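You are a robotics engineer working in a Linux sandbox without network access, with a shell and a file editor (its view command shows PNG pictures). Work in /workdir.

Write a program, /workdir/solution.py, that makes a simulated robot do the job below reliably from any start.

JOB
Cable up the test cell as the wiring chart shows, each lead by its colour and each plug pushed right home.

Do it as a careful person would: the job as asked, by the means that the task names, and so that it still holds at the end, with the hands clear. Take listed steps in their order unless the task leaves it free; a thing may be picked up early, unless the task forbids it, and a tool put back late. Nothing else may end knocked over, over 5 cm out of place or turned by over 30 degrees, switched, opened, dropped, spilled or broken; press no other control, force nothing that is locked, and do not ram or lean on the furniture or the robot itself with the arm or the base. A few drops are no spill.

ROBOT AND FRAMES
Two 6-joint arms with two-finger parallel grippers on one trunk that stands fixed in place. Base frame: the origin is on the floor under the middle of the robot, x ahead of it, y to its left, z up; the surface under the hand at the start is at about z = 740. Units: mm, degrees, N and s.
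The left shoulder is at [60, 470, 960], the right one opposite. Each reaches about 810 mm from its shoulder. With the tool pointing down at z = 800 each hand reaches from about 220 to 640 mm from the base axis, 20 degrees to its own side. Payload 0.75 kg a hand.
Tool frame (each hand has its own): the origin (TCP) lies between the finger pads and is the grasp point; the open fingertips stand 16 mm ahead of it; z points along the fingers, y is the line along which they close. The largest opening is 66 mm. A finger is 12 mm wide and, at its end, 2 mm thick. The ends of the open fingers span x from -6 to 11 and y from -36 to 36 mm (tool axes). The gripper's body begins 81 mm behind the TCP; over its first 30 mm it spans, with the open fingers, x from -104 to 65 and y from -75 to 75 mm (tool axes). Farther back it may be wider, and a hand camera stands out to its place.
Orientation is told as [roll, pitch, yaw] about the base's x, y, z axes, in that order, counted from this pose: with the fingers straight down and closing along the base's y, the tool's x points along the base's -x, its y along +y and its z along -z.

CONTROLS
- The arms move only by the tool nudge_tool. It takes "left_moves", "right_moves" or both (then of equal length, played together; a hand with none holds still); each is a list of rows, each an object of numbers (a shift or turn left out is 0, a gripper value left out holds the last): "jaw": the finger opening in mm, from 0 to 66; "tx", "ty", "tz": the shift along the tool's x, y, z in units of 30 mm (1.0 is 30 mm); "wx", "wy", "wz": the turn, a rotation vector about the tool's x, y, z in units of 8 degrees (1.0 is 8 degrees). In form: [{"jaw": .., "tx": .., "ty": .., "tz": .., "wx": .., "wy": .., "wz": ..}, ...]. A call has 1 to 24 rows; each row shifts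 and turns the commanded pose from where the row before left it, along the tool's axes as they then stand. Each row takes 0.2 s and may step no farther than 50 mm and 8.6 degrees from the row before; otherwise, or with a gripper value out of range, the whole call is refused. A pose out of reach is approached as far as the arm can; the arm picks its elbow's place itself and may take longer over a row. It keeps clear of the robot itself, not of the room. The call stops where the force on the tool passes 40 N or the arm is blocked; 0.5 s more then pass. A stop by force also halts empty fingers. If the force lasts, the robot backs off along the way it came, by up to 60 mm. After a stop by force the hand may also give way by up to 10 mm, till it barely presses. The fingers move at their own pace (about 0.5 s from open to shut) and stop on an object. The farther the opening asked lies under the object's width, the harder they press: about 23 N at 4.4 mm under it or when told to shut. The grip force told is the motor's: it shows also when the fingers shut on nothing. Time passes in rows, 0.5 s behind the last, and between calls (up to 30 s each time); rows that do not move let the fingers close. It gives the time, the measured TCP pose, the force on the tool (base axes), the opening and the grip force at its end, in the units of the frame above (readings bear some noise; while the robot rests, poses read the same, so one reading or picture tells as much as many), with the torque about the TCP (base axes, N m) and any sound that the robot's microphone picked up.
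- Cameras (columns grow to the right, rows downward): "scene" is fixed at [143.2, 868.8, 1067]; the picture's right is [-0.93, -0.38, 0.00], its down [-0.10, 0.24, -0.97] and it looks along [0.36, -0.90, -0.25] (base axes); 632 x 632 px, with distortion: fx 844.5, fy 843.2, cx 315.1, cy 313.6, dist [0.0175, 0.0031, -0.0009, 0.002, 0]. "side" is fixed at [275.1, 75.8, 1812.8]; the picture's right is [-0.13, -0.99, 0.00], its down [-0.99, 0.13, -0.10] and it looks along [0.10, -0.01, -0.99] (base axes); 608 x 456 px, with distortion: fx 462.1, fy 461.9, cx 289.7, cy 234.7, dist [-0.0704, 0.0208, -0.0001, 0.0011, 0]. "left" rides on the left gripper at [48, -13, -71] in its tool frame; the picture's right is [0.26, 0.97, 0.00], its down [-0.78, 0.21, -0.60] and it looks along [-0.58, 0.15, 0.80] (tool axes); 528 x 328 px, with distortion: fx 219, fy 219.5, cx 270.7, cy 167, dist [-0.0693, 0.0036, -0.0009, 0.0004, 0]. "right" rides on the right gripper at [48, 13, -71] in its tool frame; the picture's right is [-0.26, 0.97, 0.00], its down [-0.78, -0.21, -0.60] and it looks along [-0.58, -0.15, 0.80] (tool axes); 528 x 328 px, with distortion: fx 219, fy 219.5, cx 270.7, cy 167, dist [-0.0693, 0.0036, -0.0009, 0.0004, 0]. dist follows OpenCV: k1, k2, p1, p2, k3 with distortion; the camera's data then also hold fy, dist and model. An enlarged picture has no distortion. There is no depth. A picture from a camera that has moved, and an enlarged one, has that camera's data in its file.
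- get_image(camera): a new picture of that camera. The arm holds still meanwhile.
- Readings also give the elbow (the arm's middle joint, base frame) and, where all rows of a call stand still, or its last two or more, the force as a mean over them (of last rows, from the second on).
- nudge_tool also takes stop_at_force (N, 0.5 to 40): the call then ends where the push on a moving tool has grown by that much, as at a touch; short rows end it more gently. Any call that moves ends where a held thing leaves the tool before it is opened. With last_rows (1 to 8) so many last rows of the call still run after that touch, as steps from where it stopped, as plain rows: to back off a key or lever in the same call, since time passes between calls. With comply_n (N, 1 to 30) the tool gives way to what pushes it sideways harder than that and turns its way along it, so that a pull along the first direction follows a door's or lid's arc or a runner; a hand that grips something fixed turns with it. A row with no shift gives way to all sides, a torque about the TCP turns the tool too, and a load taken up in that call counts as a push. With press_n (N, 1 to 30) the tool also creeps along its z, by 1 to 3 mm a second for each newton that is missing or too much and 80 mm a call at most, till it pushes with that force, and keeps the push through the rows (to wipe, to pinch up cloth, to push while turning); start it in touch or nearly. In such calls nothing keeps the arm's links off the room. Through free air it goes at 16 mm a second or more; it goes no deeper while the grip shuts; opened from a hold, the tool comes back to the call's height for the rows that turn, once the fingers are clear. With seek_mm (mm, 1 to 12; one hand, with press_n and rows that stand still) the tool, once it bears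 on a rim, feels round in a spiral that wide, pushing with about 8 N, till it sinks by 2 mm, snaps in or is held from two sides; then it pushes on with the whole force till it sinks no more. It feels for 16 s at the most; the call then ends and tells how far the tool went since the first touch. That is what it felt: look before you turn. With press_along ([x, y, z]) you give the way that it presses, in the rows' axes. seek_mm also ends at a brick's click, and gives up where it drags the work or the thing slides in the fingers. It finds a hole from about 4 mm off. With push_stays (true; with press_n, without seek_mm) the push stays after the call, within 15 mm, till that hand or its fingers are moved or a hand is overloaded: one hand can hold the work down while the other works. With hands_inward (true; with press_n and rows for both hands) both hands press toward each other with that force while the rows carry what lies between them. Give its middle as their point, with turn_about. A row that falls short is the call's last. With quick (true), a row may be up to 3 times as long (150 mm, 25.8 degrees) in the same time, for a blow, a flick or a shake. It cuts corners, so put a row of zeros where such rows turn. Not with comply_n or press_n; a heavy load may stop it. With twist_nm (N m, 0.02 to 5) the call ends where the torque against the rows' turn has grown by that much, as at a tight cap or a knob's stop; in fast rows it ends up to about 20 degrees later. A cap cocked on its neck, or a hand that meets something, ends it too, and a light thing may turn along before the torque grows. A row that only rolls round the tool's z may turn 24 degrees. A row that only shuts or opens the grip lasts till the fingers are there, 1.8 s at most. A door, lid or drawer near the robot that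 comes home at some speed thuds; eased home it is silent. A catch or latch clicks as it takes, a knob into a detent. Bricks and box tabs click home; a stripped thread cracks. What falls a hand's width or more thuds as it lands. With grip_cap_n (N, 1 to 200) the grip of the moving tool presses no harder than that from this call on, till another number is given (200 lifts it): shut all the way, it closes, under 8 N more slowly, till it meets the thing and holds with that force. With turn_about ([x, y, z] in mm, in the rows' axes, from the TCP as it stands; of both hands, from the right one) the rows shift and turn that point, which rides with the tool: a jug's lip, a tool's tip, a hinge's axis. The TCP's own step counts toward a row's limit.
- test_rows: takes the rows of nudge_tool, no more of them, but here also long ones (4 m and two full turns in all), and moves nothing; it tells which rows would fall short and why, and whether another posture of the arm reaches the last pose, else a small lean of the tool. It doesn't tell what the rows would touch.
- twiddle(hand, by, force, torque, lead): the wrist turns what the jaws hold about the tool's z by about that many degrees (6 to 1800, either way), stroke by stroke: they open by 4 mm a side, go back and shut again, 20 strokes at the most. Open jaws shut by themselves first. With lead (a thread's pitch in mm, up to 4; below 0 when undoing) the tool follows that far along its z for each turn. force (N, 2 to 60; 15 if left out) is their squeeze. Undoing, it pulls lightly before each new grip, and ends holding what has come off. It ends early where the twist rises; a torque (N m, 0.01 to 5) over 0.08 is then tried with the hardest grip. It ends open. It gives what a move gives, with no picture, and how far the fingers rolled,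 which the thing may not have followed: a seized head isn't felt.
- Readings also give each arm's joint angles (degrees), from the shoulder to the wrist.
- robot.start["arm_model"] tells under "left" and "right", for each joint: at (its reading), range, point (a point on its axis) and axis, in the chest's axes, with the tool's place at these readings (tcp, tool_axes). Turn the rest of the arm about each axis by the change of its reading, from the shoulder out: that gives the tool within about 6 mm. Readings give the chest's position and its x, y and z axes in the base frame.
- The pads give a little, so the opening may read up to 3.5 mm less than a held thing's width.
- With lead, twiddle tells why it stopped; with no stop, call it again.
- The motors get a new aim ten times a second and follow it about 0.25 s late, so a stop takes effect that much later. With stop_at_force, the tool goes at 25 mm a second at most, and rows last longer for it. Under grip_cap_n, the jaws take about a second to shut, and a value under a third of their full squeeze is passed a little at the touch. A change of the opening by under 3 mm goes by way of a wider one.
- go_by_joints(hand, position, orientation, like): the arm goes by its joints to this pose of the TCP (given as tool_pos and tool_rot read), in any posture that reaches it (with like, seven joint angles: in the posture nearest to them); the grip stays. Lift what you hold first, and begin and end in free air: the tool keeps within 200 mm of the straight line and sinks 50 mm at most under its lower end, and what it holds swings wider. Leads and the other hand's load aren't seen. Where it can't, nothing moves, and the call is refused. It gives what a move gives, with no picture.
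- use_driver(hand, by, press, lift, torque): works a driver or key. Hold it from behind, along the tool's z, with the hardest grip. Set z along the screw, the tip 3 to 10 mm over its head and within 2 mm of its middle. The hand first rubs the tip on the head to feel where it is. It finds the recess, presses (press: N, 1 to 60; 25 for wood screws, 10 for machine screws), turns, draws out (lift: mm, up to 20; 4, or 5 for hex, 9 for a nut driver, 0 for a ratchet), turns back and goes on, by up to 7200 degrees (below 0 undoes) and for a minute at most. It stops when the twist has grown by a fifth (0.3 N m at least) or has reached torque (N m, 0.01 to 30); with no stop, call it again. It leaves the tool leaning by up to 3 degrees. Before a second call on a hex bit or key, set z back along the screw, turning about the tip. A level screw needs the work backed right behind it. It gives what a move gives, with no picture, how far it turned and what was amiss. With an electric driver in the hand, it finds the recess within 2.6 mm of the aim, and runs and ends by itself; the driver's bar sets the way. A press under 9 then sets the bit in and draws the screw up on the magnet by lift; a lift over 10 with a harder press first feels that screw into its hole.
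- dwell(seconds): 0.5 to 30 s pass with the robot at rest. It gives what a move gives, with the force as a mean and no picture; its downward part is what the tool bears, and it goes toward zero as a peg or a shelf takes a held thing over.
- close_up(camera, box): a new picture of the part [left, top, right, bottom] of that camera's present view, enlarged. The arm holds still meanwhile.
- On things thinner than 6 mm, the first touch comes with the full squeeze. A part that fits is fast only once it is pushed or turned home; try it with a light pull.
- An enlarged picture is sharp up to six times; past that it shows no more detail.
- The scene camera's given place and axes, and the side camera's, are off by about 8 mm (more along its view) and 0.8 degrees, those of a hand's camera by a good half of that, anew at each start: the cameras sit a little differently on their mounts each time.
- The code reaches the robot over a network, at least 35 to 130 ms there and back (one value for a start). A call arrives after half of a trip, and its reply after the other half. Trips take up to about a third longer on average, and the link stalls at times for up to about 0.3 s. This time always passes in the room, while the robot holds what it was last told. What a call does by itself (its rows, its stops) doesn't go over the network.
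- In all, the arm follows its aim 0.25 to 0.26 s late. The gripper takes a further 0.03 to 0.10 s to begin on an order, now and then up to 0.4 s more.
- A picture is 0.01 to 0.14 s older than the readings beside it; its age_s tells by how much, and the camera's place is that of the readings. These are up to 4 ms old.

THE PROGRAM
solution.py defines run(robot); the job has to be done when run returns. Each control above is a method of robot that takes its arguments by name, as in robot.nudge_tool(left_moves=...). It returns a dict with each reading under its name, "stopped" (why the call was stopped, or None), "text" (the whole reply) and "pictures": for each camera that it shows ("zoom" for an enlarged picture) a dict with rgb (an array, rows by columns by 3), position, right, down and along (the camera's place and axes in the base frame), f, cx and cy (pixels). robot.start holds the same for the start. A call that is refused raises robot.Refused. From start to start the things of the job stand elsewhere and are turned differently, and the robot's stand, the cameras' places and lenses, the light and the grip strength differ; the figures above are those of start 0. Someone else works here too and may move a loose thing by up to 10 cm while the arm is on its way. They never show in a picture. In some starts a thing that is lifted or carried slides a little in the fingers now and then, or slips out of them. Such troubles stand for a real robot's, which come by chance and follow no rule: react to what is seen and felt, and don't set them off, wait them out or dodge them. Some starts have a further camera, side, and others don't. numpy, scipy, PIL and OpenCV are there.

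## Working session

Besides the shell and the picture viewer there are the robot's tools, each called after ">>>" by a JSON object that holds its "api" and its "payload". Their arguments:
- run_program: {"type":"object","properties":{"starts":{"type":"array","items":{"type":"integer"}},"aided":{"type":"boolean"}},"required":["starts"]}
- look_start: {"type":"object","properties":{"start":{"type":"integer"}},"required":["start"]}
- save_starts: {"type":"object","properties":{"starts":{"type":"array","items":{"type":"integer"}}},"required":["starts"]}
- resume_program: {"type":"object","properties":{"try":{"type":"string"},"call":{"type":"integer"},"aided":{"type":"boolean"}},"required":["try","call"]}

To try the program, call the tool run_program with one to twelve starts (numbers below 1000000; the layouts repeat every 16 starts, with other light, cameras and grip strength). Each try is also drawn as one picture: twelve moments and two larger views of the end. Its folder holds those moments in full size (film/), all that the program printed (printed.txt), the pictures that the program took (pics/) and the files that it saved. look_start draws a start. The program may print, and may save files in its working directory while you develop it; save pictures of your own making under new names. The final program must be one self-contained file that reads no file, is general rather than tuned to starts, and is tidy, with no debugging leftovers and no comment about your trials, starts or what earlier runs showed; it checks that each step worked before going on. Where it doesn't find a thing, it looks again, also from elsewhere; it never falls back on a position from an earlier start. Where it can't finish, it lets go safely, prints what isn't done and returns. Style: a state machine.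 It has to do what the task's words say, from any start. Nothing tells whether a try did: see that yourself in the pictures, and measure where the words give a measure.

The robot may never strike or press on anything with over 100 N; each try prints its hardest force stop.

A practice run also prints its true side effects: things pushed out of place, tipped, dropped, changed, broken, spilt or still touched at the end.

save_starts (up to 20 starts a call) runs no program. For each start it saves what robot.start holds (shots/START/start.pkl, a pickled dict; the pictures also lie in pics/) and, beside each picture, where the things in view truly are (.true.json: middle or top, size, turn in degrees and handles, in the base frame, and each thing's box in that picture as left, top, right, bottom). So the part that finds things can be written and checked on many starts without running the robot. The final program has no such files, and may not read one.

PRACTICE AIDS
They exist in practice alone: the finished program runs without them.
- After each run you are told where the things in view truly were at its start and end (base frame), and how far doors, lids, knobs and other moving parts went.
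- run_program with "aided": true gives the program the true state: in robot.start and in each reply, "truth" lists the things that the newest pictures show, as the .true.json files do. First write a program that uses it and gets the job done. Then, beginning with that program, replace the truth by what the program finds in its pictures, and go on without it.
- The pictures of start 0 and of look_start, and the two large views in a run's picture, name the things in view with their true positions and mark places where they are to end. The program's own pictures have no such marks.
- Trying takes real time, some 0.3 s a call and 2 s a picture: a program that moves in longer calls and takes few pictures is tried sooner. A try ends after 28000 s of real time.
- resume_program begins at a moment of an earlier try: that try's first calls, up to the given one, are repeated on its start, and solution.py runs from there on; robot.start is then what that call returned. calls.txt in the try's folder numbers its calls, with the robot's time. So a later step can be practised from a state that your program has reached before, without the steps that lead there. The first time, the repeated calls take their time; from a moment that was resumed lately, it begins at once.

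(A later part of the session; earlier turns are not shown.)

```bash
cd /workdir; cat p_job.py dbg.py mk.sh dev.py showp.py
```

```text
# ---------------------------------------------------------------------------------------------
# The job, as a state machine: each state does one step, checks it and gives the next state
# ---------------------------------------------------------------------------------------------

TILT = 15  # of the fingers on a plug: the camera then sees its nose and the socket between them
FINGERTIPS = pose((3.5, 0, 16))  # the middle of the fingers' ends, in the tool's frame
GRASPS = [(13, 4.5), (7, 7.0), (20, 6.0)]  # opening beyond the plug's width, fingertips' height over the table
MAX_PICKS = 9  # for a lead


def grasp_on(plug, T, height):
    """The tool's pose for taking a plug at T with the fingertips so high over its underside."""
    return T @ tool_pose((plug.GRIP, 0, height - plug.height / 2), TILT, 0) @ inverse(FINGERTIPS)


class Job:
    def __init__(self, robot):
        self.hands = {side: Hand(robot, side) for side in ("left", "right")}
        self.home = set()  # the sockets whose plug is home
        self.inspected = set()
        self.picks = Counter()  # tries at taking a plug, by colour
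        self.troubles = Counter()  # steps that failed, by colour
        self.last_seen = {}  # where a loose plug lay, by colour
        self.hand = self.lead = self.plug = self.socket = None
        self.lying = None  # the pose of the plug to be taken
        self.held = None  # its pose in the tool's frame
        self.pushes = 0

    def run(self):
        state = self.choose
        while state:
            state = state()

    # -- Helpers ------------------------------------------------------------------------------

    @property
    def row(self):
        """The frame of the row of devices: the controller's front."""
        return self.hand.fronts["controller"]

    def socket_pose(self, socket):
        device, name = socket
        return self.hand.fronts[device] @ pose((0, FRONTS[device].sockets[name][0], 0))

    def open_sockets(self, lead):
        return [socket for socket in lead.sockets if socket not in self.home]

    def travel(self, target, within=10.0, jaw=None):
        """Go to a pose with the empty hand, at a height that clears the leads."""
        hand = self.hand
        if hand.tool[2, 3] < SOCKET_LEVEL + 35:
            hand.step(raised(hand.tool, SOCKET_LEVEL + 55 - hand.tool[2, 3]), 20)
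        return hand.go(target, within, 35, jaw)

    def park(self):
        if self.hand:
            self.travel(tool_pose((330, self.hand.out * 330, 1000), 0, 0), jaw=66)

    def take_up(self, lead):
        if self.hand is not self.hands[lead.side]:
            for self.hand in self.hands.values():
                if self.hand.side != lead.side and self.hand.out * self.hand.tool[1, 3] < 300:
                    self.park()
        self.hand, self.lead, self.plug = self.hands[lead.side], lead, PLUGS[lead.colour]

    def trouble(self, what, state):
        print(f"{self.lead.colour} lead: {what}")
        self.troubles[self.lead.colour] += 1
        return state

    def holding(self):
        return self.plug.width - 4 < self.hand.gap < self.plug.width + 2.5

    def see_front(self, device, guess, slack):
        """Look at a whole front that lies within slack mm of the guess; its pose, or None."""
        front = FRONTS[device]
        picture = self.hand.look(carry(guess, front.outline()), slack)
        guess, _ = front.search(picture, guess, (slack, slack, slack))
        seen, marks = front.refine(picture, guess, (10, 10, 10, 5, 5, 8), (5, 3, 2, 1, 0.7), self.hand.hiders)
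        return seen if len(marks) > 0.4 * len(front.marks) else None

    def see_socket(self, slack):
        """Correct the pose of the socket's front by what shows of it between the fingers."""
        hand, (device, name) = self.hand, self.socket
        front, across = FRONTS[device], FRONTS[device].sockets[name][0]
        width = 32 if slack > 3 else 14
        picture = hand.look(carry(self.socket_pose(self.socket), box_corners([0], [-width, width], [-width, 30])), slack)
        slacks = [s for s in (7, 4, 2, 1, 0.7) if s <= slack]
        spread = (slack / 2,) * 3 + (0.2 * slack,) * 3
        hiders = hand.hiders + self.plug.at(hand.tool @ self.held)
        seen, marks = front.refine(picture, hand.fronts[device], spread, slacks, hiders, across)
        if len(marks) >= 3:
            hand.fronts[device] = seen
        return len(marks) >= 3

    def see_held(self):
        """Measure how the plug sits in the fingers, where it may have slid or turned."""
        hand, plug = self.hand, self.plug
        picture = hand.look(carry(hand.tool @ self.held, plug.corners()), 9)
        hiders, best = hand.hiders, (0.0, None)
        pivot = pose((plug.GRIP, 0, 0))
        for slide, lift, turn in [(0, 0, 0), (5, 0, 0), (-5, 0, 0), (0, 0, 14), (0, 0, -14), (0, -4, 0), (0, 4, 0),
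                                  (10, 0, 0), (-10, 0, 0), (0, 0, 28), (0, 0, -28)]:
            guess = hand.tool @ self.held @ pivot @ pose((slide, 0, lift), (0, turn, 0)) @ inverse(pivot)
            seen, share = plug.refine(picture, guess, (4, 0.5, 4, 2, 8, 1.5), (3, 2, 1.5, 1, 0.6), hiders)
            if share > best[0]:
                best = (share, seen)
            if share > 0.88:
                break
        if best[0] > 0.7:
            self.held = inverse(hand.tool) @ best[1]
        return best[0] > 0.7

    def see_lying(self, reach):
        """Measure the plug on the table, which lies within reach mm of where it was last seen."""
        hand, plug = self.hand, self.plug
        picture = hand.look(carry(self.lying, plug.corners()), reach)
        guesses = [self.lying]
        if reach > 15:
            guesses = [T for T, _ in plug.sightings(picture, levelled(self.lying), (-70, 35), (-50, 50))]
            guesses.sort(key=lambda T: np.linalg.norm(T[:2, 3] - self.lying[:2, 3]))
        for guess in guesses[:2]:
            slacks = (7, 5, 3, 2, 1, 0.6) if reach > 15 else (4, 3, 2, 1, 0.6)
            seen, share = plug.refine(picture, guess, (6, 6, 6, 3, 3, 8), slacks, hand.hiders, levelled(guess))
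            if share > 0.72:
                self.lying = seen
                return True
        return False

    def nose_offset(self):
        """Where the tip of the held plug is, in the socket's frame."""
        return carry(inverse(self.socket_pose(self.socket)) @ self.hand.tool @ self.held, (self.plug.nose_length, 0, 0))

    def before_socket(self, distance):
        """The tool's pose that holds the plug's tip so far before the socket, in line with it."""
        return self.socket_pose(self.socket) @ pose((-distance - self.plug.nose_length, 0, 0)) @ inverse(self.held)

    # -- States -------------------------------------------------------------------------------

    def choose(self):
        """Take up the next lead; one that gave trouble waits till the others have had their turn."""
        leads = [lead for lead in WIRING if self.open_sockets(lead) and self.picks[lead.colour] < MAX_PICKS]
        if not leads:
            return self.inspect
        self.take_up(min(leads, key=lambda lead: self.troubles[lead.colour] // 3))
        self.picks[self.lead.colour] += 1
        return self.find if all(device in self.hand.fronts for device, _ in self.lead.sockets) else self.survey

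    def survey(self):
        """Find the fingertips and the fronts of this hand's devices, and from them the arm's own error."""
        hand = self.hand
        for y in (200, 260, 140):
            self.travel(tool_pose((330, hand.out * y, 900), 0, 0), jaw=66)
            if hand.find_fingertips():
                break
        else:
            return self.trouble("the camera does not show the fingertips", self.choose)
        sightings, rough = [], {}

        def record(device, guess, slack):
            seen = self.see_front(device, guess, slack)
            if seen is not None:
                sightings.append((device, hand.read, inverse(hand.tool) @ seen))
                rough.update(hand.calibrate(sightings))
            return seen is not None

        for x, y in ((310, 40), (270, -30), (350, 120)):
            self.travel(tool_pose((x, hand.out * y, 890), 52, 0))
            ahead = pose((x + 225, 0, SOCKET_LEVEL))
            picture = hand.look(carry(ahead, box_corners([-60, 60], [-190, 190], [-40, 40])))
            guess, score = FRONTS["controller"].search(picture, ahead, (90, 130, 35), (-20, -10, 0, 10, 20))
            if score > 0.3 and record("controller", guess, 8):
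                break
        else:
            return self.trouble("the controller is not to be seen", self.choose)

        devices = [device for lead in WIRING if lead.side == hand.side for device, _ in lead.sockets[1:]]
        for y, back in ((260, 210), (190, 250), (340, 230)):
            missing = [device for device in devices if device not in rough]
            if missing:
                self.travel(rough["controller"] @ tool_pose((-back, hand.out * y, 110), 52, 0))
                picture = hand.look(carry(rough["controller"], box_corners([0], hand.out * np.array([120, 470]), [-45, 45])))
                for device in missing:
                    picture.pose = hand.tool @ hand.mount
                    beside = rough["controller"] @ pose((0, hand.out * 310, 0))
                    guess, score = FRONTS[device].search(picture, beside, (30, 160, 30), (-6, 0, 6))
                    if score > 0.4:
                        record(device, guess, 8)

        # The arm's error changes with its posture, so the last looks are taken in the posture for plugging in.
        sightings.clear()
        for device in sorted(rough, key=lambda name: -hand.out * rough[name][1, 3]):
            middle = hand.out * 55 if device == "controller" else 0
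            for back, up in ((140, 60), (85, 25)):
                self.travel(rough[device] @ tool_pose((-back, middle, up), TILT + (back - 85) / 6, 0))
                if record(device, rough[device], 16):
                    hand.fronts[device] = rough[device]
        hand.fronts = {device: rough[device] for device in hand.fronts}
        if not all(device in hand.fronts for device, _ in self.lead.sockets):
            return self.trouble("one of its devices is not to be seen", self.choose)
        return self.find

    def find(self):
        """Look over the table for the lead's loose plugs, and pair one with a socket."""
        hand, sockets = self.hand, self.open_sockets(self.lead)
        to_row = inverse(self.row)
        sockets.sort(key=lambda socket: (to_row @ self.socket_pose(socket))[1, 3])
        between = np.mean([(to_row @ self.socket_pose(socket))[:3, 3] for socket in self.lead.sockets], 0) - (100, 0, 0)
        x, y = (to_row @ self.last_seen[self.lead.colour])[:2, 3] if self.lead.colour in self.last_seen else between[:2]
        found = []
        for back, aside in ((0, 0), (0, 1), (0, -1), (1, 0), (1, 1), (1, -1), (0, 2), (0, -2)):
            middle = np.array([np.clip(x, -150, -110) - 110 * back, y + hand.out * 130 * aside])
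            if not -90 < hand.out * middle[1] < 520:
                continue
            self.travel(self.row @ tool_pose((middle[0] - 70 + 30 * back, middle[1], 170), 20 - 7 * back, 0), jaw=66)
            picture = hand.look(carry(self.row, box_corners(middle[0] + np.array([-100, 100]),
                                                            middle[1] + np.array([-170, 170]), [-35])))
            for T, score in self.plug.sightings(picture, self.row, (middle[0] - 140, -8), (middle[1] - 260, middle[1] + 260)):
                if all(np.linalg.norm(T[:2, 3] - other[:2, 3]) > 30 for other, _ in found):
                    found.append((T, score))
            if sum(score > 0.93 for _, score in found) >= len(sockets):
                break
        if not found:
            self.last_seen.pop(self.lead.colour, None)
            return self.trouble("no loose plug is to be seen", self.choose)
        plugs = [T for T, _ in sorted(found, key=lambda sighting: -sighting[1])[:len(sockets)]]
        plugs.sort(key=lambda T: (to_row @ T)[1, 3])
        pairs = list(zip(plugs, sockets)) if len(plugs) == len(sockets) else [(plugs[0], socket) for socket in sockets]
        pairs.sort(key=lambda pair: np.linalg.norm(pair[0][:2, 3] - self.socket_pose(pair[1])[:2, 3]))
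        self.lying, self.socket = pairs[self.troubles[self.lead.colour] // 2 % len(plugs)]
        self.last_seen[self.lead.colour] = next((T for T in plugs if T is not self.lying), self.lying)
        return self.grasp

    def grasp(self):
        """Come down on the plug, looking again on the way, and shut the fingers on it."""
        hand, plug = self.hand, self.plug
        room, height = GRASPS[self.troubles[self.lead.colour] % len(GRASPS)]
        self.travel(raised(grasp_on(plug, levelled(self.lying), height), 70), jaw=50)
        if not self.see_lying(32):
            return self.trouble("the plug is not where it was seen", self.choose)
        hand.go(raised(grasp_on(plug, self.lying, height), 22), 2.0, 12, plug.width + room)
        if not self.see_lying(10):
            return self.trouble("the plug is not where it was seen", self.choose)
        hand.step(raised(grasp_on(plug, self.lying, height), 9), 4)
        hand.step(grasp_on(plug, self.lying, height), 3)
        for _ in range(3):
            if not self.see_lying(8):
                return self.trouble("the plug is not between the fingers", self.choose)
            miss = twist_of(inverse(hand.tool) @ grasp_on(plug, self.lying, height))
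            if np.all(np.abs(miss[:3]) < (2.5, 3.0, 1.8)):
                break
            hand.step(grasp_on(plug, self.lying, height), 2)
        # Shutting the fingers centres the plug and squares it to them.
        nominal = inverse(grasp_on(plug, np.eye(4), height)) @ pose((plug.GRIP, 0, 0))
        offset = twist_of(inverse(hand.tool @ nominal) @ self.lying @ pose((plug.GRIP, 0, 0))) * (1, 0, 1, 0, 1, 0)
        self.held = nominal @ pose(offset[:3], offset[3:]) @ pose((-plug.GRIP, 0, 0))
        hand.set_jaw(0)
        if not self.holding():
            return self.trouble(f"the fingers shut to {hand.gap:.0f} mm, not on the plug alone", self.let_go)
        self.pushes = 0
        return self.carry

    def carry(self):
        """Lift the plug and bring it before its socket, over the plugs that are in."""
        hand = self.hand
        end = self.before_socket(60)
        far = abs((inverse(end) @ hand.tool)[1, 3]) > 45
        level = SOCKET_LEVEL + (40 if far else 20)
        lifted = raised(hand.tool, level - hand.tool[2, 3])
        ahead = (inverse(self.row) @ lifted)[0, 3] + 95
        if far and ahead > 0:
            lifted = moved(lifted, np.r_[-ahead * self.row[:3, 0], 0, 0, 0])
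        arrived = hand.step(lifted, 14) and hand.step(raised(end, level - end[2, 3]), 16)
        if not self.holding():
            return self.trouble("the plug slipped out", self.let_go)
        if not arrived:
            return self.trouble("the lead is held back", self.put_down)
        return self.align

    def align(self):
        """Bring the plug's tip up to the socket in ever shorter steps, so that no joint has to turn back."""
        hand = self.hand
        for distance, slack in ((45, 7), (24, 3), (12, 2), (6, 0), (1.5, 0)):
            if distance == 45:
                hand.go(self.before_socket(distance), 3.0, 8)
            else:
                hand.step(self.before_socket(distance), 3)
            if not self.holding():
                return self.trouble("the plug slipped out", self.let_go)
            if distance in (45, 12) and not self.see_held():
                return self.trouble("the plug sits askew in the fingers", self.put_down)
            if slack and not self.see_socket(slack) and distance == 45:
                return self.trouble("the socket is not to be seen", self.put_down)
        return self.push

    def push(self):
        """Set the tip in with a light push, then push the plug home till it snaps."""
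        hand, way = self.hand, self.socket_pose(self.socket)[:3, 0]
        self.pushes += 1
        snapped = hand.press(way, 5, 6)
        if snapped or self.nose_offset()[0] > 4:
            for force in (15, 19, 23):
                snapped = snapped or hand.press(way, force, 6)
        hand.press(way, 1, 5)
        return self.release if snapped else self.withdraw

    def withdraw(self):
        """Draw the plug back for another try."""
        hand = self.hand
        hand.step(self.before_socket(15), 4)
        if not self.holding():
            return self.trouble("the plug slipped out", self.let_go)
        if self.pushes >= 4:
            return self.trouble("the plug does not go in", self.put_down)
        return self.align

    def release(self):
        """Let go of the plug in its socket and draw the fingers off upward."""
        hand = self.hand
        hand.set_jaw(self.plug.width + 16)
        hand.step(moved(hand.tool, np.r_[-8 * self.row[:3, 0] + (0, 0, 45), 0, 0, 0]), 10)
        self.home.add(self.socket)
        self.troubles[self.lead.colour] = 0
        return self.choose

    def put_down(self):
        """Lay the plug on the table, clear of the devices."""
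        hand = self.hand
        place = inverse(self.row) @ hand.tool @ self.held
        spot = self.row @ pose((min(place[0, 3], -80), place[1, 3], TABLE + self.plug.height / 2 - SOCKET_LEVEL))
        hand.step(raised(spot, 30) @ inverse(self.held), 10)
        hand.step(raised(spot, 3) @ inverse(self.held), 6)
        return self.let_go

    def let_go(self):
        self.last_seen[self.lead.colour] = self.hand.tool
        self.hand.set_jaw(self.plug.width + 16)
        return self.choose

    def inspect(self):
        return self.finish

    def finish(self):
        for self.hand in self.hands.values():
            self.park()
        for lead in WIRING:
            for device, name in self.open_sockets(lead):
                print(f"Not done: the {lead.colour} lead is not home in socket {name} of the {device}.")
        return None


def run(robot):
    Job(robot).run()


# ---- development wrapper ----
import pickle as _pk, time as _time
np.set_printoptions(linewidth=200,suppress=True,precision=2)
_LOG=[]; _N=[0]; _STEPS=[]
def _note(tag,**k): _LOG.append((tag,_N[0],k))
def _wrap(cls,name,after):
    f=getattr(cls,name)
    def g(self,*a,**k):
        r=f(self,*a,**k); after(self,r,*a,**k); return r
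    g.__name__=name; setattr(cls,name,g)
def _extra(r): return [l for l in r['text'].split('\n') if not l.startswith(('left_','right_','chest','time','left joints','right joints','stops so far'))]
def _sent(H,r,rows,**k):
    e=_extra(H.reply)
    if e or 'press_n' in k: print(f"   [{_N[0]}]",{a:b for a,b in k.items() if a!='press_along'},'F',H.force,'gap',H.gap,e,('nose',_J[0].nose_offset()) if 'press_n' in k and _J[0].held is not None else '')
_wrap(Hand,'send',_sent)
def _stepped(H,r,target,*a,**k):
    _STEPS.append((H.side,_N[0],target,H.tool,H.read,H.aim,H.jacobian(),H.force,H.play.copy(),H.sag.copy(),_S[0]))
    if _S[0] in('grasp','align','withdraw','carry','release'): print(f"   [{_N[0]}] step to",target[:3,3].round(),'miss',gap_between(target,H.tool),'F',H.force,H.gap)
_wrap(Hand,'step',_stepped)
_wrap(Hand,'find_fingertips',lambda H,r:print('   tips',r,H.mount[:3,3]))
_wrap(Hand,'calibrate',lambda H,r,s:print('     skew',twist_of(H.skew)))
_wrap(Hand,'set_jaw',lambda H,r,j:print(f'   [{_N[0]}] jaw',j,H.gap,'F',H.force))
def _pic(p): return dict(n=p.n,pose=p.pose.copy())
def _front(F,r,pic,guess,spread,slacks=(),hiders=(),about=0):
    name=[n for n,f in FRONTS.items() if f is F][0]; A=pose((0,about,0)); H=_J[0].hand
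    print(f'   [{pic.n}] front',name,twist_of(inverse(guess@A)@r[0]@A),len(r[1]),'/',len(F.marks))
    _note('front',pic=_pic(pic),name=name,guess=guess,T=r[0],marks=r[1],tool=H.tool,gap=H.gap,about=about,held=_J[0].held,colour=_J[0].lead.colour,state=_S[0],spread=spread,slacks=slacks)
_wrap(Front,'refine',_front)
_wrap(Front,'search',lambda F,r,pic,*a:print(f'   [{pic.n}] search',round(r[1],2),twist_of(r[0])))
def _plug(P,r,pic,guess,spread,*a):
    H=_J[0].hand; nom=inverse(grasp_on(P,np.eye(4),4.5))@pose((P.GRIP,0,0))
    print(f'   [{pic.n}] plug',round(r[1],2),twist_of(r[0]),'in hand',twist_of(inverse(H.tool@nom)@r[0]@pose((P.GRIP,0,0))))
    _note('plug',pic=_pic(pic),colour=P.colour,guess=guess,T=r[0],share=r[1],tool=H.tool,gap=H.gap,state=_S[0],spread=spread)
_wrap(Plug,'refine',_plug)
_wrap(Plug,'sightings',lambda P,r,pic,fr,*a:(print(f'   [{pic.n}] sightings',[((inverse(_J[0].row)@T)[:2,3].round().tolist(),round(heading_of(inverse(_J[0].row)@T)),round(q,2)) for T,q in r]),_note('sight',pic=_pic(pic),colour=P.colour,frame=fr,span=a,found=r)))
def _looked(H,r,*a,**k): r.n=_N[0]; _PICS[r.n]=(cv2.imencode('.jpg',r.rgb,[cv2.IMWRITE_JPEG_QUALITY,97,cv2.IMWRITE_JPEG_SAMPLING_FACTOR,cv2.IMWRITE_JPEG_SAMPLING_FACTOR_444])[1],r.K,r.pose.copy(),_S[0])
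_wrap(Hand,'look',_looked)
_J=[None]; _S=['']; _PICS={}
class _Robot:
    def __init__(s,r): s._r=r
    def __getattr__(s,n):
        v=getattr(s._r,n)
        if n in('start','Refused'): return v
        def g(**k): _N[0]+=1; return v(**k)
        return g
def _run(job):
    _J[0]=job; state=job.choose
    while state:
        _S[0]=state.__name__
        print(f'[{_N[0]}] {_S[0]}',job.lead.colour if job.lead else '',job.socket if _S[0] in('grasp','push') else '',f"t={job.hand.reply['time'] if job.hand else 0}")
        state=state()
Job.run=_run
_plain=run
def run(robot):
    t=_time.time()
    try: _plain(_Robot(robot))
    finally:
        _pk.dump(dict(log=_LOG,pics=_PICS,steps=_STEPS,fronts={s:h.fronts for s,h in _J[0].hands.items()}),open('log.pkl','wb'))
        print('SUMMARY home',len(_J[0].home),'picks',dict(_J[0].picks),'real',round(_time.time()-t),'cpu',round(_time.process_time()))
cat p_geom.py p_face.py p_plug.py p_cell.py p_hand.py "$@" > solution.py
import json,pickle,glob,sys
for f in ('p_geom.py','p_face.py','p_plug.py','p_cell.py','p_hand.py','p_job.py'): exec(open('/workdir/'+f).read())
from mont import grid,save
np.set_printoptions(linewidth=200,suppress=True,precision=2)
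def lp(f):
    p=json.load(open(f[:-4]+'.json')); p['rgb']=cv2.imread(f)[...,::-1].copy(); return Picture(p)
def rp(run,n): return lp(glob.glob(f'/workdir/runs/{run:03d}_*/pics/{n:03d}_*.png')[0])
def draw(p,P,T,hiders=(),k=2,crop=None,im=None,col=None):
    if im is None: im=cv2.resize(p.rgb,None,fx=k,fy=k,interpolation=cv2.INTER_CUBIC)
    pts,_,_,c=P.outline(carry(inverse(T),p.eye)); W=carry(T,pts)
    sh=np.ones(len(W),bool)
    for h in hiders: sh&=~h.meets(p.eye,W,margin=.6)
    uv=(p.project(W)+.5)*k-.5
    for u,cc in zip(uv[sh],c[sh]): cv2.circle(im,tuple((u*16).astype(int)),14,col or ((0,255,255) if cc else (255,0,255)),-1,cv2.LINE_AA,4)
    if crop:
        c=((uv.min(0)+uv.max(0))/2).astype(int); im=cv2.getRectSubPix(im,crop,tuple(map(float,c)))
    return im
def up(im): return np.ascontiguousarray(im[::-1,::-1])
import sys,glob
from mont import *
fs=[]
for a in sys.argv[2:]: fs+=sorted(glob.glob(a))
ims=[]
for f in fs:
    i=cv2.imread(f)[...,::-1].copy()
    if i.shape[0]==328: i=i[::-1,::-1].copy()
    else: i=cv2.resize(i,(int(i.shape[1]*328/i.shape[0]),328),interpolation=cv2.INTER_AREA)
    cv2.putText(i,f.split('/')[-1][:-4],(3,14),0,.5,(255,0,255),1); ims.append(i)
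save('v/m.png',grid(ims,int(sys.argv[1]))); print(len(fs))
```

```bash
cd /workdir; grep -nE '^\[|lead:|SUMMARY|Not done' runs/015_start0/printed.txt | cut -c1-140 | awk '{printf "%s | ", $0; if (NR%3==0) print ""}' | head -120
```

```text
1:[0] choose   t=0 | 2:[1] survey green  t=0.0 | 34:[24] find green  t=23.8 | 
36:[27] grasp green ('enabling switch', 'ENABLE') t=27.5 | 47:[36] carry green  t=37.8 | 50:[38] align green  t=40.8 | 
61:[48] push green ('enabling switch', 'ENABLE') t=49.6 | 65:[51] release green  t=54.8 | 68:[53] choose green  t=58.2 | 
69:[53] find green  t=58.2 | 71:[55] grasp green ('controller', 'ENABLE') t=60.4 | 81:[63] carry green  t=69.5 | 
84:[65] align green  t=72.8 | 95:[75] push green ('controller', 'ENABLE') t=81.7 | 99:[78] release green  t=86.9 | 
102:[80] choose green  t=90.3 | 103:[80] find red  t=90.3 | 105:[82] grasp red ('stop station', 'STOP') t=92.5 | 
118:[93] carry red  t=107.1 | 121:[95] align red  t=111.0 | 133:[106] push red ('stop station', 'STOP') t=120.8 | 
136:[108] withdraw red  t=124.2 | 138:[109] align red  t=126.2 | 149:[119] push red ('stop station', 'STOP') t=135.2 | 
153:[122] release red  t=140.4 | 156:[124] choose red  t=143.8 | 157:[124] find red  t=143.8 | 
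159:[126] grasp red ('controller', 'STOP') t=146.0 | 163:red lead: the plug is not where it was seen | 164:[128] choose red  t=148.3 | 
165:[128] find red  t=148.3 | 167:[130] grasp red ('controller', 'STOP') t=150.3 | 171:red lead: the plug is not where it was seen | 
172:[132] choose red  t=152.6 | 173:[132] find red  t=152.6 | 175:[134] grasp red ('controller', 'STOP') t=154.7 | 
179:red lead: the plug is not where it was seen | 180:[136] choose red  t=156.9 | 181:[138] survey white  t=2.0 | 
211:white lead: one of its devices is not to be seen | 212:[161] choose white  t=182.9 | 213:[161] survey white  t=182.9 | 
245:[185] find white  t=206.6 | 247:[188] grasp white ('controller', 'USB') t=210.3 | 260:white lead: the plug is not where it was seen | 
261:[195] choose white  t=217.6 | 262:[195] find white  t=217.6 | 264:[200] grasp white ('cell camera', 'USB') t=223.9 | 
279:[213] carry white  t=239.7 | 282:[215] align white  t=243.8 | 296:[228] push white ('cell camera', 'USB') t=257.0 | 
299:[230] withdraw white  t=260.4 | 301:[231] align white  t=262.2 | 325:[244] push white ('cell camera', 'USB') t=276.0 | 
328:[246] withdraw white  t=279.4 | 330:[247] align white  t=281.4 | 352:[258] push white ('cell camera', 'USB') t=292.5 | 
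355:[260] withdraw white  t=295.9 | 357:[261] align white  t=297.9 | 381:[274] push white ('cell camera', 'USB') t=312.5 | 
384:[276] withdraw white  t=315.9 | 386:white lead: the plug does not go in | 387:[277] put_down white  t=318.3 | 
388:[279] let_go white  t=322.1 | 390:[280] choose white  t=323.5 | 391:[280] find yellow  t=323.5 | 
393:[285] grasp yellow ('network switch', '2') t=329.8 | 407:[297] carry yellow  t=345.7 | 410:[299] align yellow  t=349.5 | 
422:[310] push yellow ('network switch', '2') t=361.0 | 425:[312] withdraw yellow  t=364.4 | 427:[313] align yellow  t=366.6 | 
439:[324] push yellow ('network switch', '2') t=377.5 | 442:[326] withdraw yellow  t=380.9 | 444:[327] align yellow  t=382.9 | 
458:[340] push yellow ('network switch', '2') t=398.2 | 461:[342] withdraw yellow  t=401.6 | 463:[343] align yellow  t=403.6 | 
476:[355] push yellow ('network switch', '2') t=416.3 | 479:[357] withdraw yellow  t=419.7 | 481:yellow lead: the plug does not go in | 
482:[358] put_down yellow  t=421.5 | 483:[360] let_go yellow  t=425.1 | 485:[361] choose yellow  t=426.5 | 
486:[361] find yellow  t=426.5 | 488:[366] grasp yellow ('network switch', '2') t=432.7 | 501:[377] carry yellow  t=447.0 | 
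504:[379] align yellow  t=450.2 | 516:[390] push yellow ('network switch', '2') t=460.6 | 519:[392] withdraw yellow  t=464.0 | 
521:[393] align yellow  t=466.3 | 535:[406] push yellow ('network switch', '2') t=481.2 | 538:[408] withdraw yellow  t=484.6 | 
540:[409] align yellow  t=486.8 | 554:[422] push yellow ('network switch', '2') t=501.4 | 557:[424] withdraw yellow  t=504.8 | 
559:[425] align yellow  t=506.8 | 572:[437] push yellow ('network switch', '2') t=519.2 | 575:[439] withdraw yellow  t=522.6 | 
577:yellow lead: the plug does not go in | 578:[440] put_down yellow  t=524.6 | 579:[442] let_go yellow  t=528.2 | 
581:[443] choose yellow  t=529.6 | 582:[443] find yellow  t=529.6 | 584:[448] grasp yellow ('controller', 'LAN') t=535.9 | 
605:yellow lead: the fingers shut to 28 mm, not on the plug alone | 606:[466] let_go yellow  t=559.2 | 608:[467] choose yellow  t=560.4 | 
609:[471] find red  t=160.6 | 611:[473] grasp red ('controller', 'STOP') t=568.9 | 615:red lead: the plug is not where it was seen | 
616:[475] choose red  t=571.2 | 617:[475] find red  t=571.2 | 619:[477] grasp red ('controller', 'STOP') t=573.2 | 
623:red lead: the plug is not where it was seen | 624:[479] choose red  t=575.6 | 625:[479] find red  t=575.6 | 
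627:[481] grasp red ('controller', 'STOP') t=577.7 | 631:red lead: the plug is not where it was seen | 632:[483] choose red  t=580.0 | 
633:[485] find white  t=567.3 | 635:[488] grasp white ('controller', 'USB') t=587.0 | 658:white lead: the fingers shut to 0 mm, not on the plug alone | 
659:[507] let_go white  t=615.8 | 661:[508] choose white  t=617.2 | 662:[508] find white  t=617.2 | 
664:[514] grasp white ('cell camera', 'USB') t=625.7 | 676:white lead: the plug is not where it was seen | 677:[524] choose white  t=640.6 | 
678:[524] find white  t=640.6 | 680:[529] grasp white ('cell camera', 'USB') t=647.2 | 701:[548] carry white  t=673.0 | 
704:[550] align white  t=675.8 | 718:[563] push white ('cell camera', 'USB') t=690.0 | 721:[565] withdraw white  t=693.4 | 
723:[566] align white  t=695.4 | 737:[579] push white ('cell camera', 'USB') t=710.5 | 740:[581] withdraw white  t=713.9 | 
742:[582] align white  t=715.9 | 756:[595] push white ('cell camera', 'USB') t=732.2 | 759:[597] withdraw white  t=735.6 | 
761:[598] align white  t=737.6 | 775:[611] push white ('cell camera', 'USB') t=752.8 | 779:[614] release white  t=758.0 | 
782:[616] choose white  t=761.2 | 783:[616] find white  t=761.2 | 785:[621] grasp white ('controller', 'USB') t=768.0 | 
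808:white lead: the plug is not where it was seen | 809:[638] choose white  t=793.8 | 810:[638] find white  t=793.8 | 
822:[649] grasp white ('controller', 'USB') t=806.4 | 828:white lead: the plug is not where it was seen | 829:[652] choose white  t=810.3 | 
830:[652] find white  t=810.3 | 855:white lead: no loose plug is to be seen | 856:[676] choose white  t=833.2 | 
857:[676] find yellow  t=833.2 | 870:[688] grasp yellow ('controller', 'LAN') t=843.4 | 880:yellow lead: the plug is not where it was seen | 
881:[693] choose yellow  t=847.6 | 882:[693] find yellow  t=847.6 | 898:[708] grasp yellow ('network switch', '2') t=859.9 | 
915:yellow lead: the plug is not where it was seen | 916:[719] choose yellow  t=870.1 | 917:[719] find yellow  t=870.1 | 
941:[742] grasp yellow ('network switch', '2') t=888.8 | 949:yellow lead: the plug is not where it was seen | 950:[746] choose yellow  t=891.9 | 
952:[747] find red  t=583.7 | 954:[749] grasp red ('controller', 'STOP') t=894.7 | 970:[763] carry red  t=913.8 | 
973:[765] align red  t=919.2 | 984:[775] push red ('controller', 'STOP') t=928.0 | 988:[778] release red  t=932.9 | 
991:[780] choose red  t=936.4 | 992:[781] find yellow  t=893.1 | 995:[783] grasp yellow ('controller', 'LAN') t=940.7 | 
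1014:yellow lead: the plug is not where it was seen | 1015:[797] choose yellow  t=952.5 | 1016:[797] find yellow  t=952.5 | 
1091:[873] grasp yellow ('controller', 'LAN') t=1017.8 | 1102:yellow lead: the plug is not where it was seen | 1103:[879] choose yellow  t=1027.1 | 
1104:[879] find yellow  t=1027.1 | 1225:yellow lead: no loose plug is to be seen | 1226:[1001] choose yellow  t=1131.5 | 
1227:[1001] inspect yellow  t=1131.5 | 1228:[1001] finish yellow  t=1131.5 | 1235:Not done: the white lead is not home in socket USB of the controller. | 
1236:Not done: the yellow lead is not home in socket LAN of the controller. | 1237:Not done: the yellow lead is not home in socket 2 of the network switch. | 1238:SUMMARY home 5 picks {'green': 2, 'red': 8, 'white': 9, 'yellow': 9} real 2284 cpu 46 | 
```

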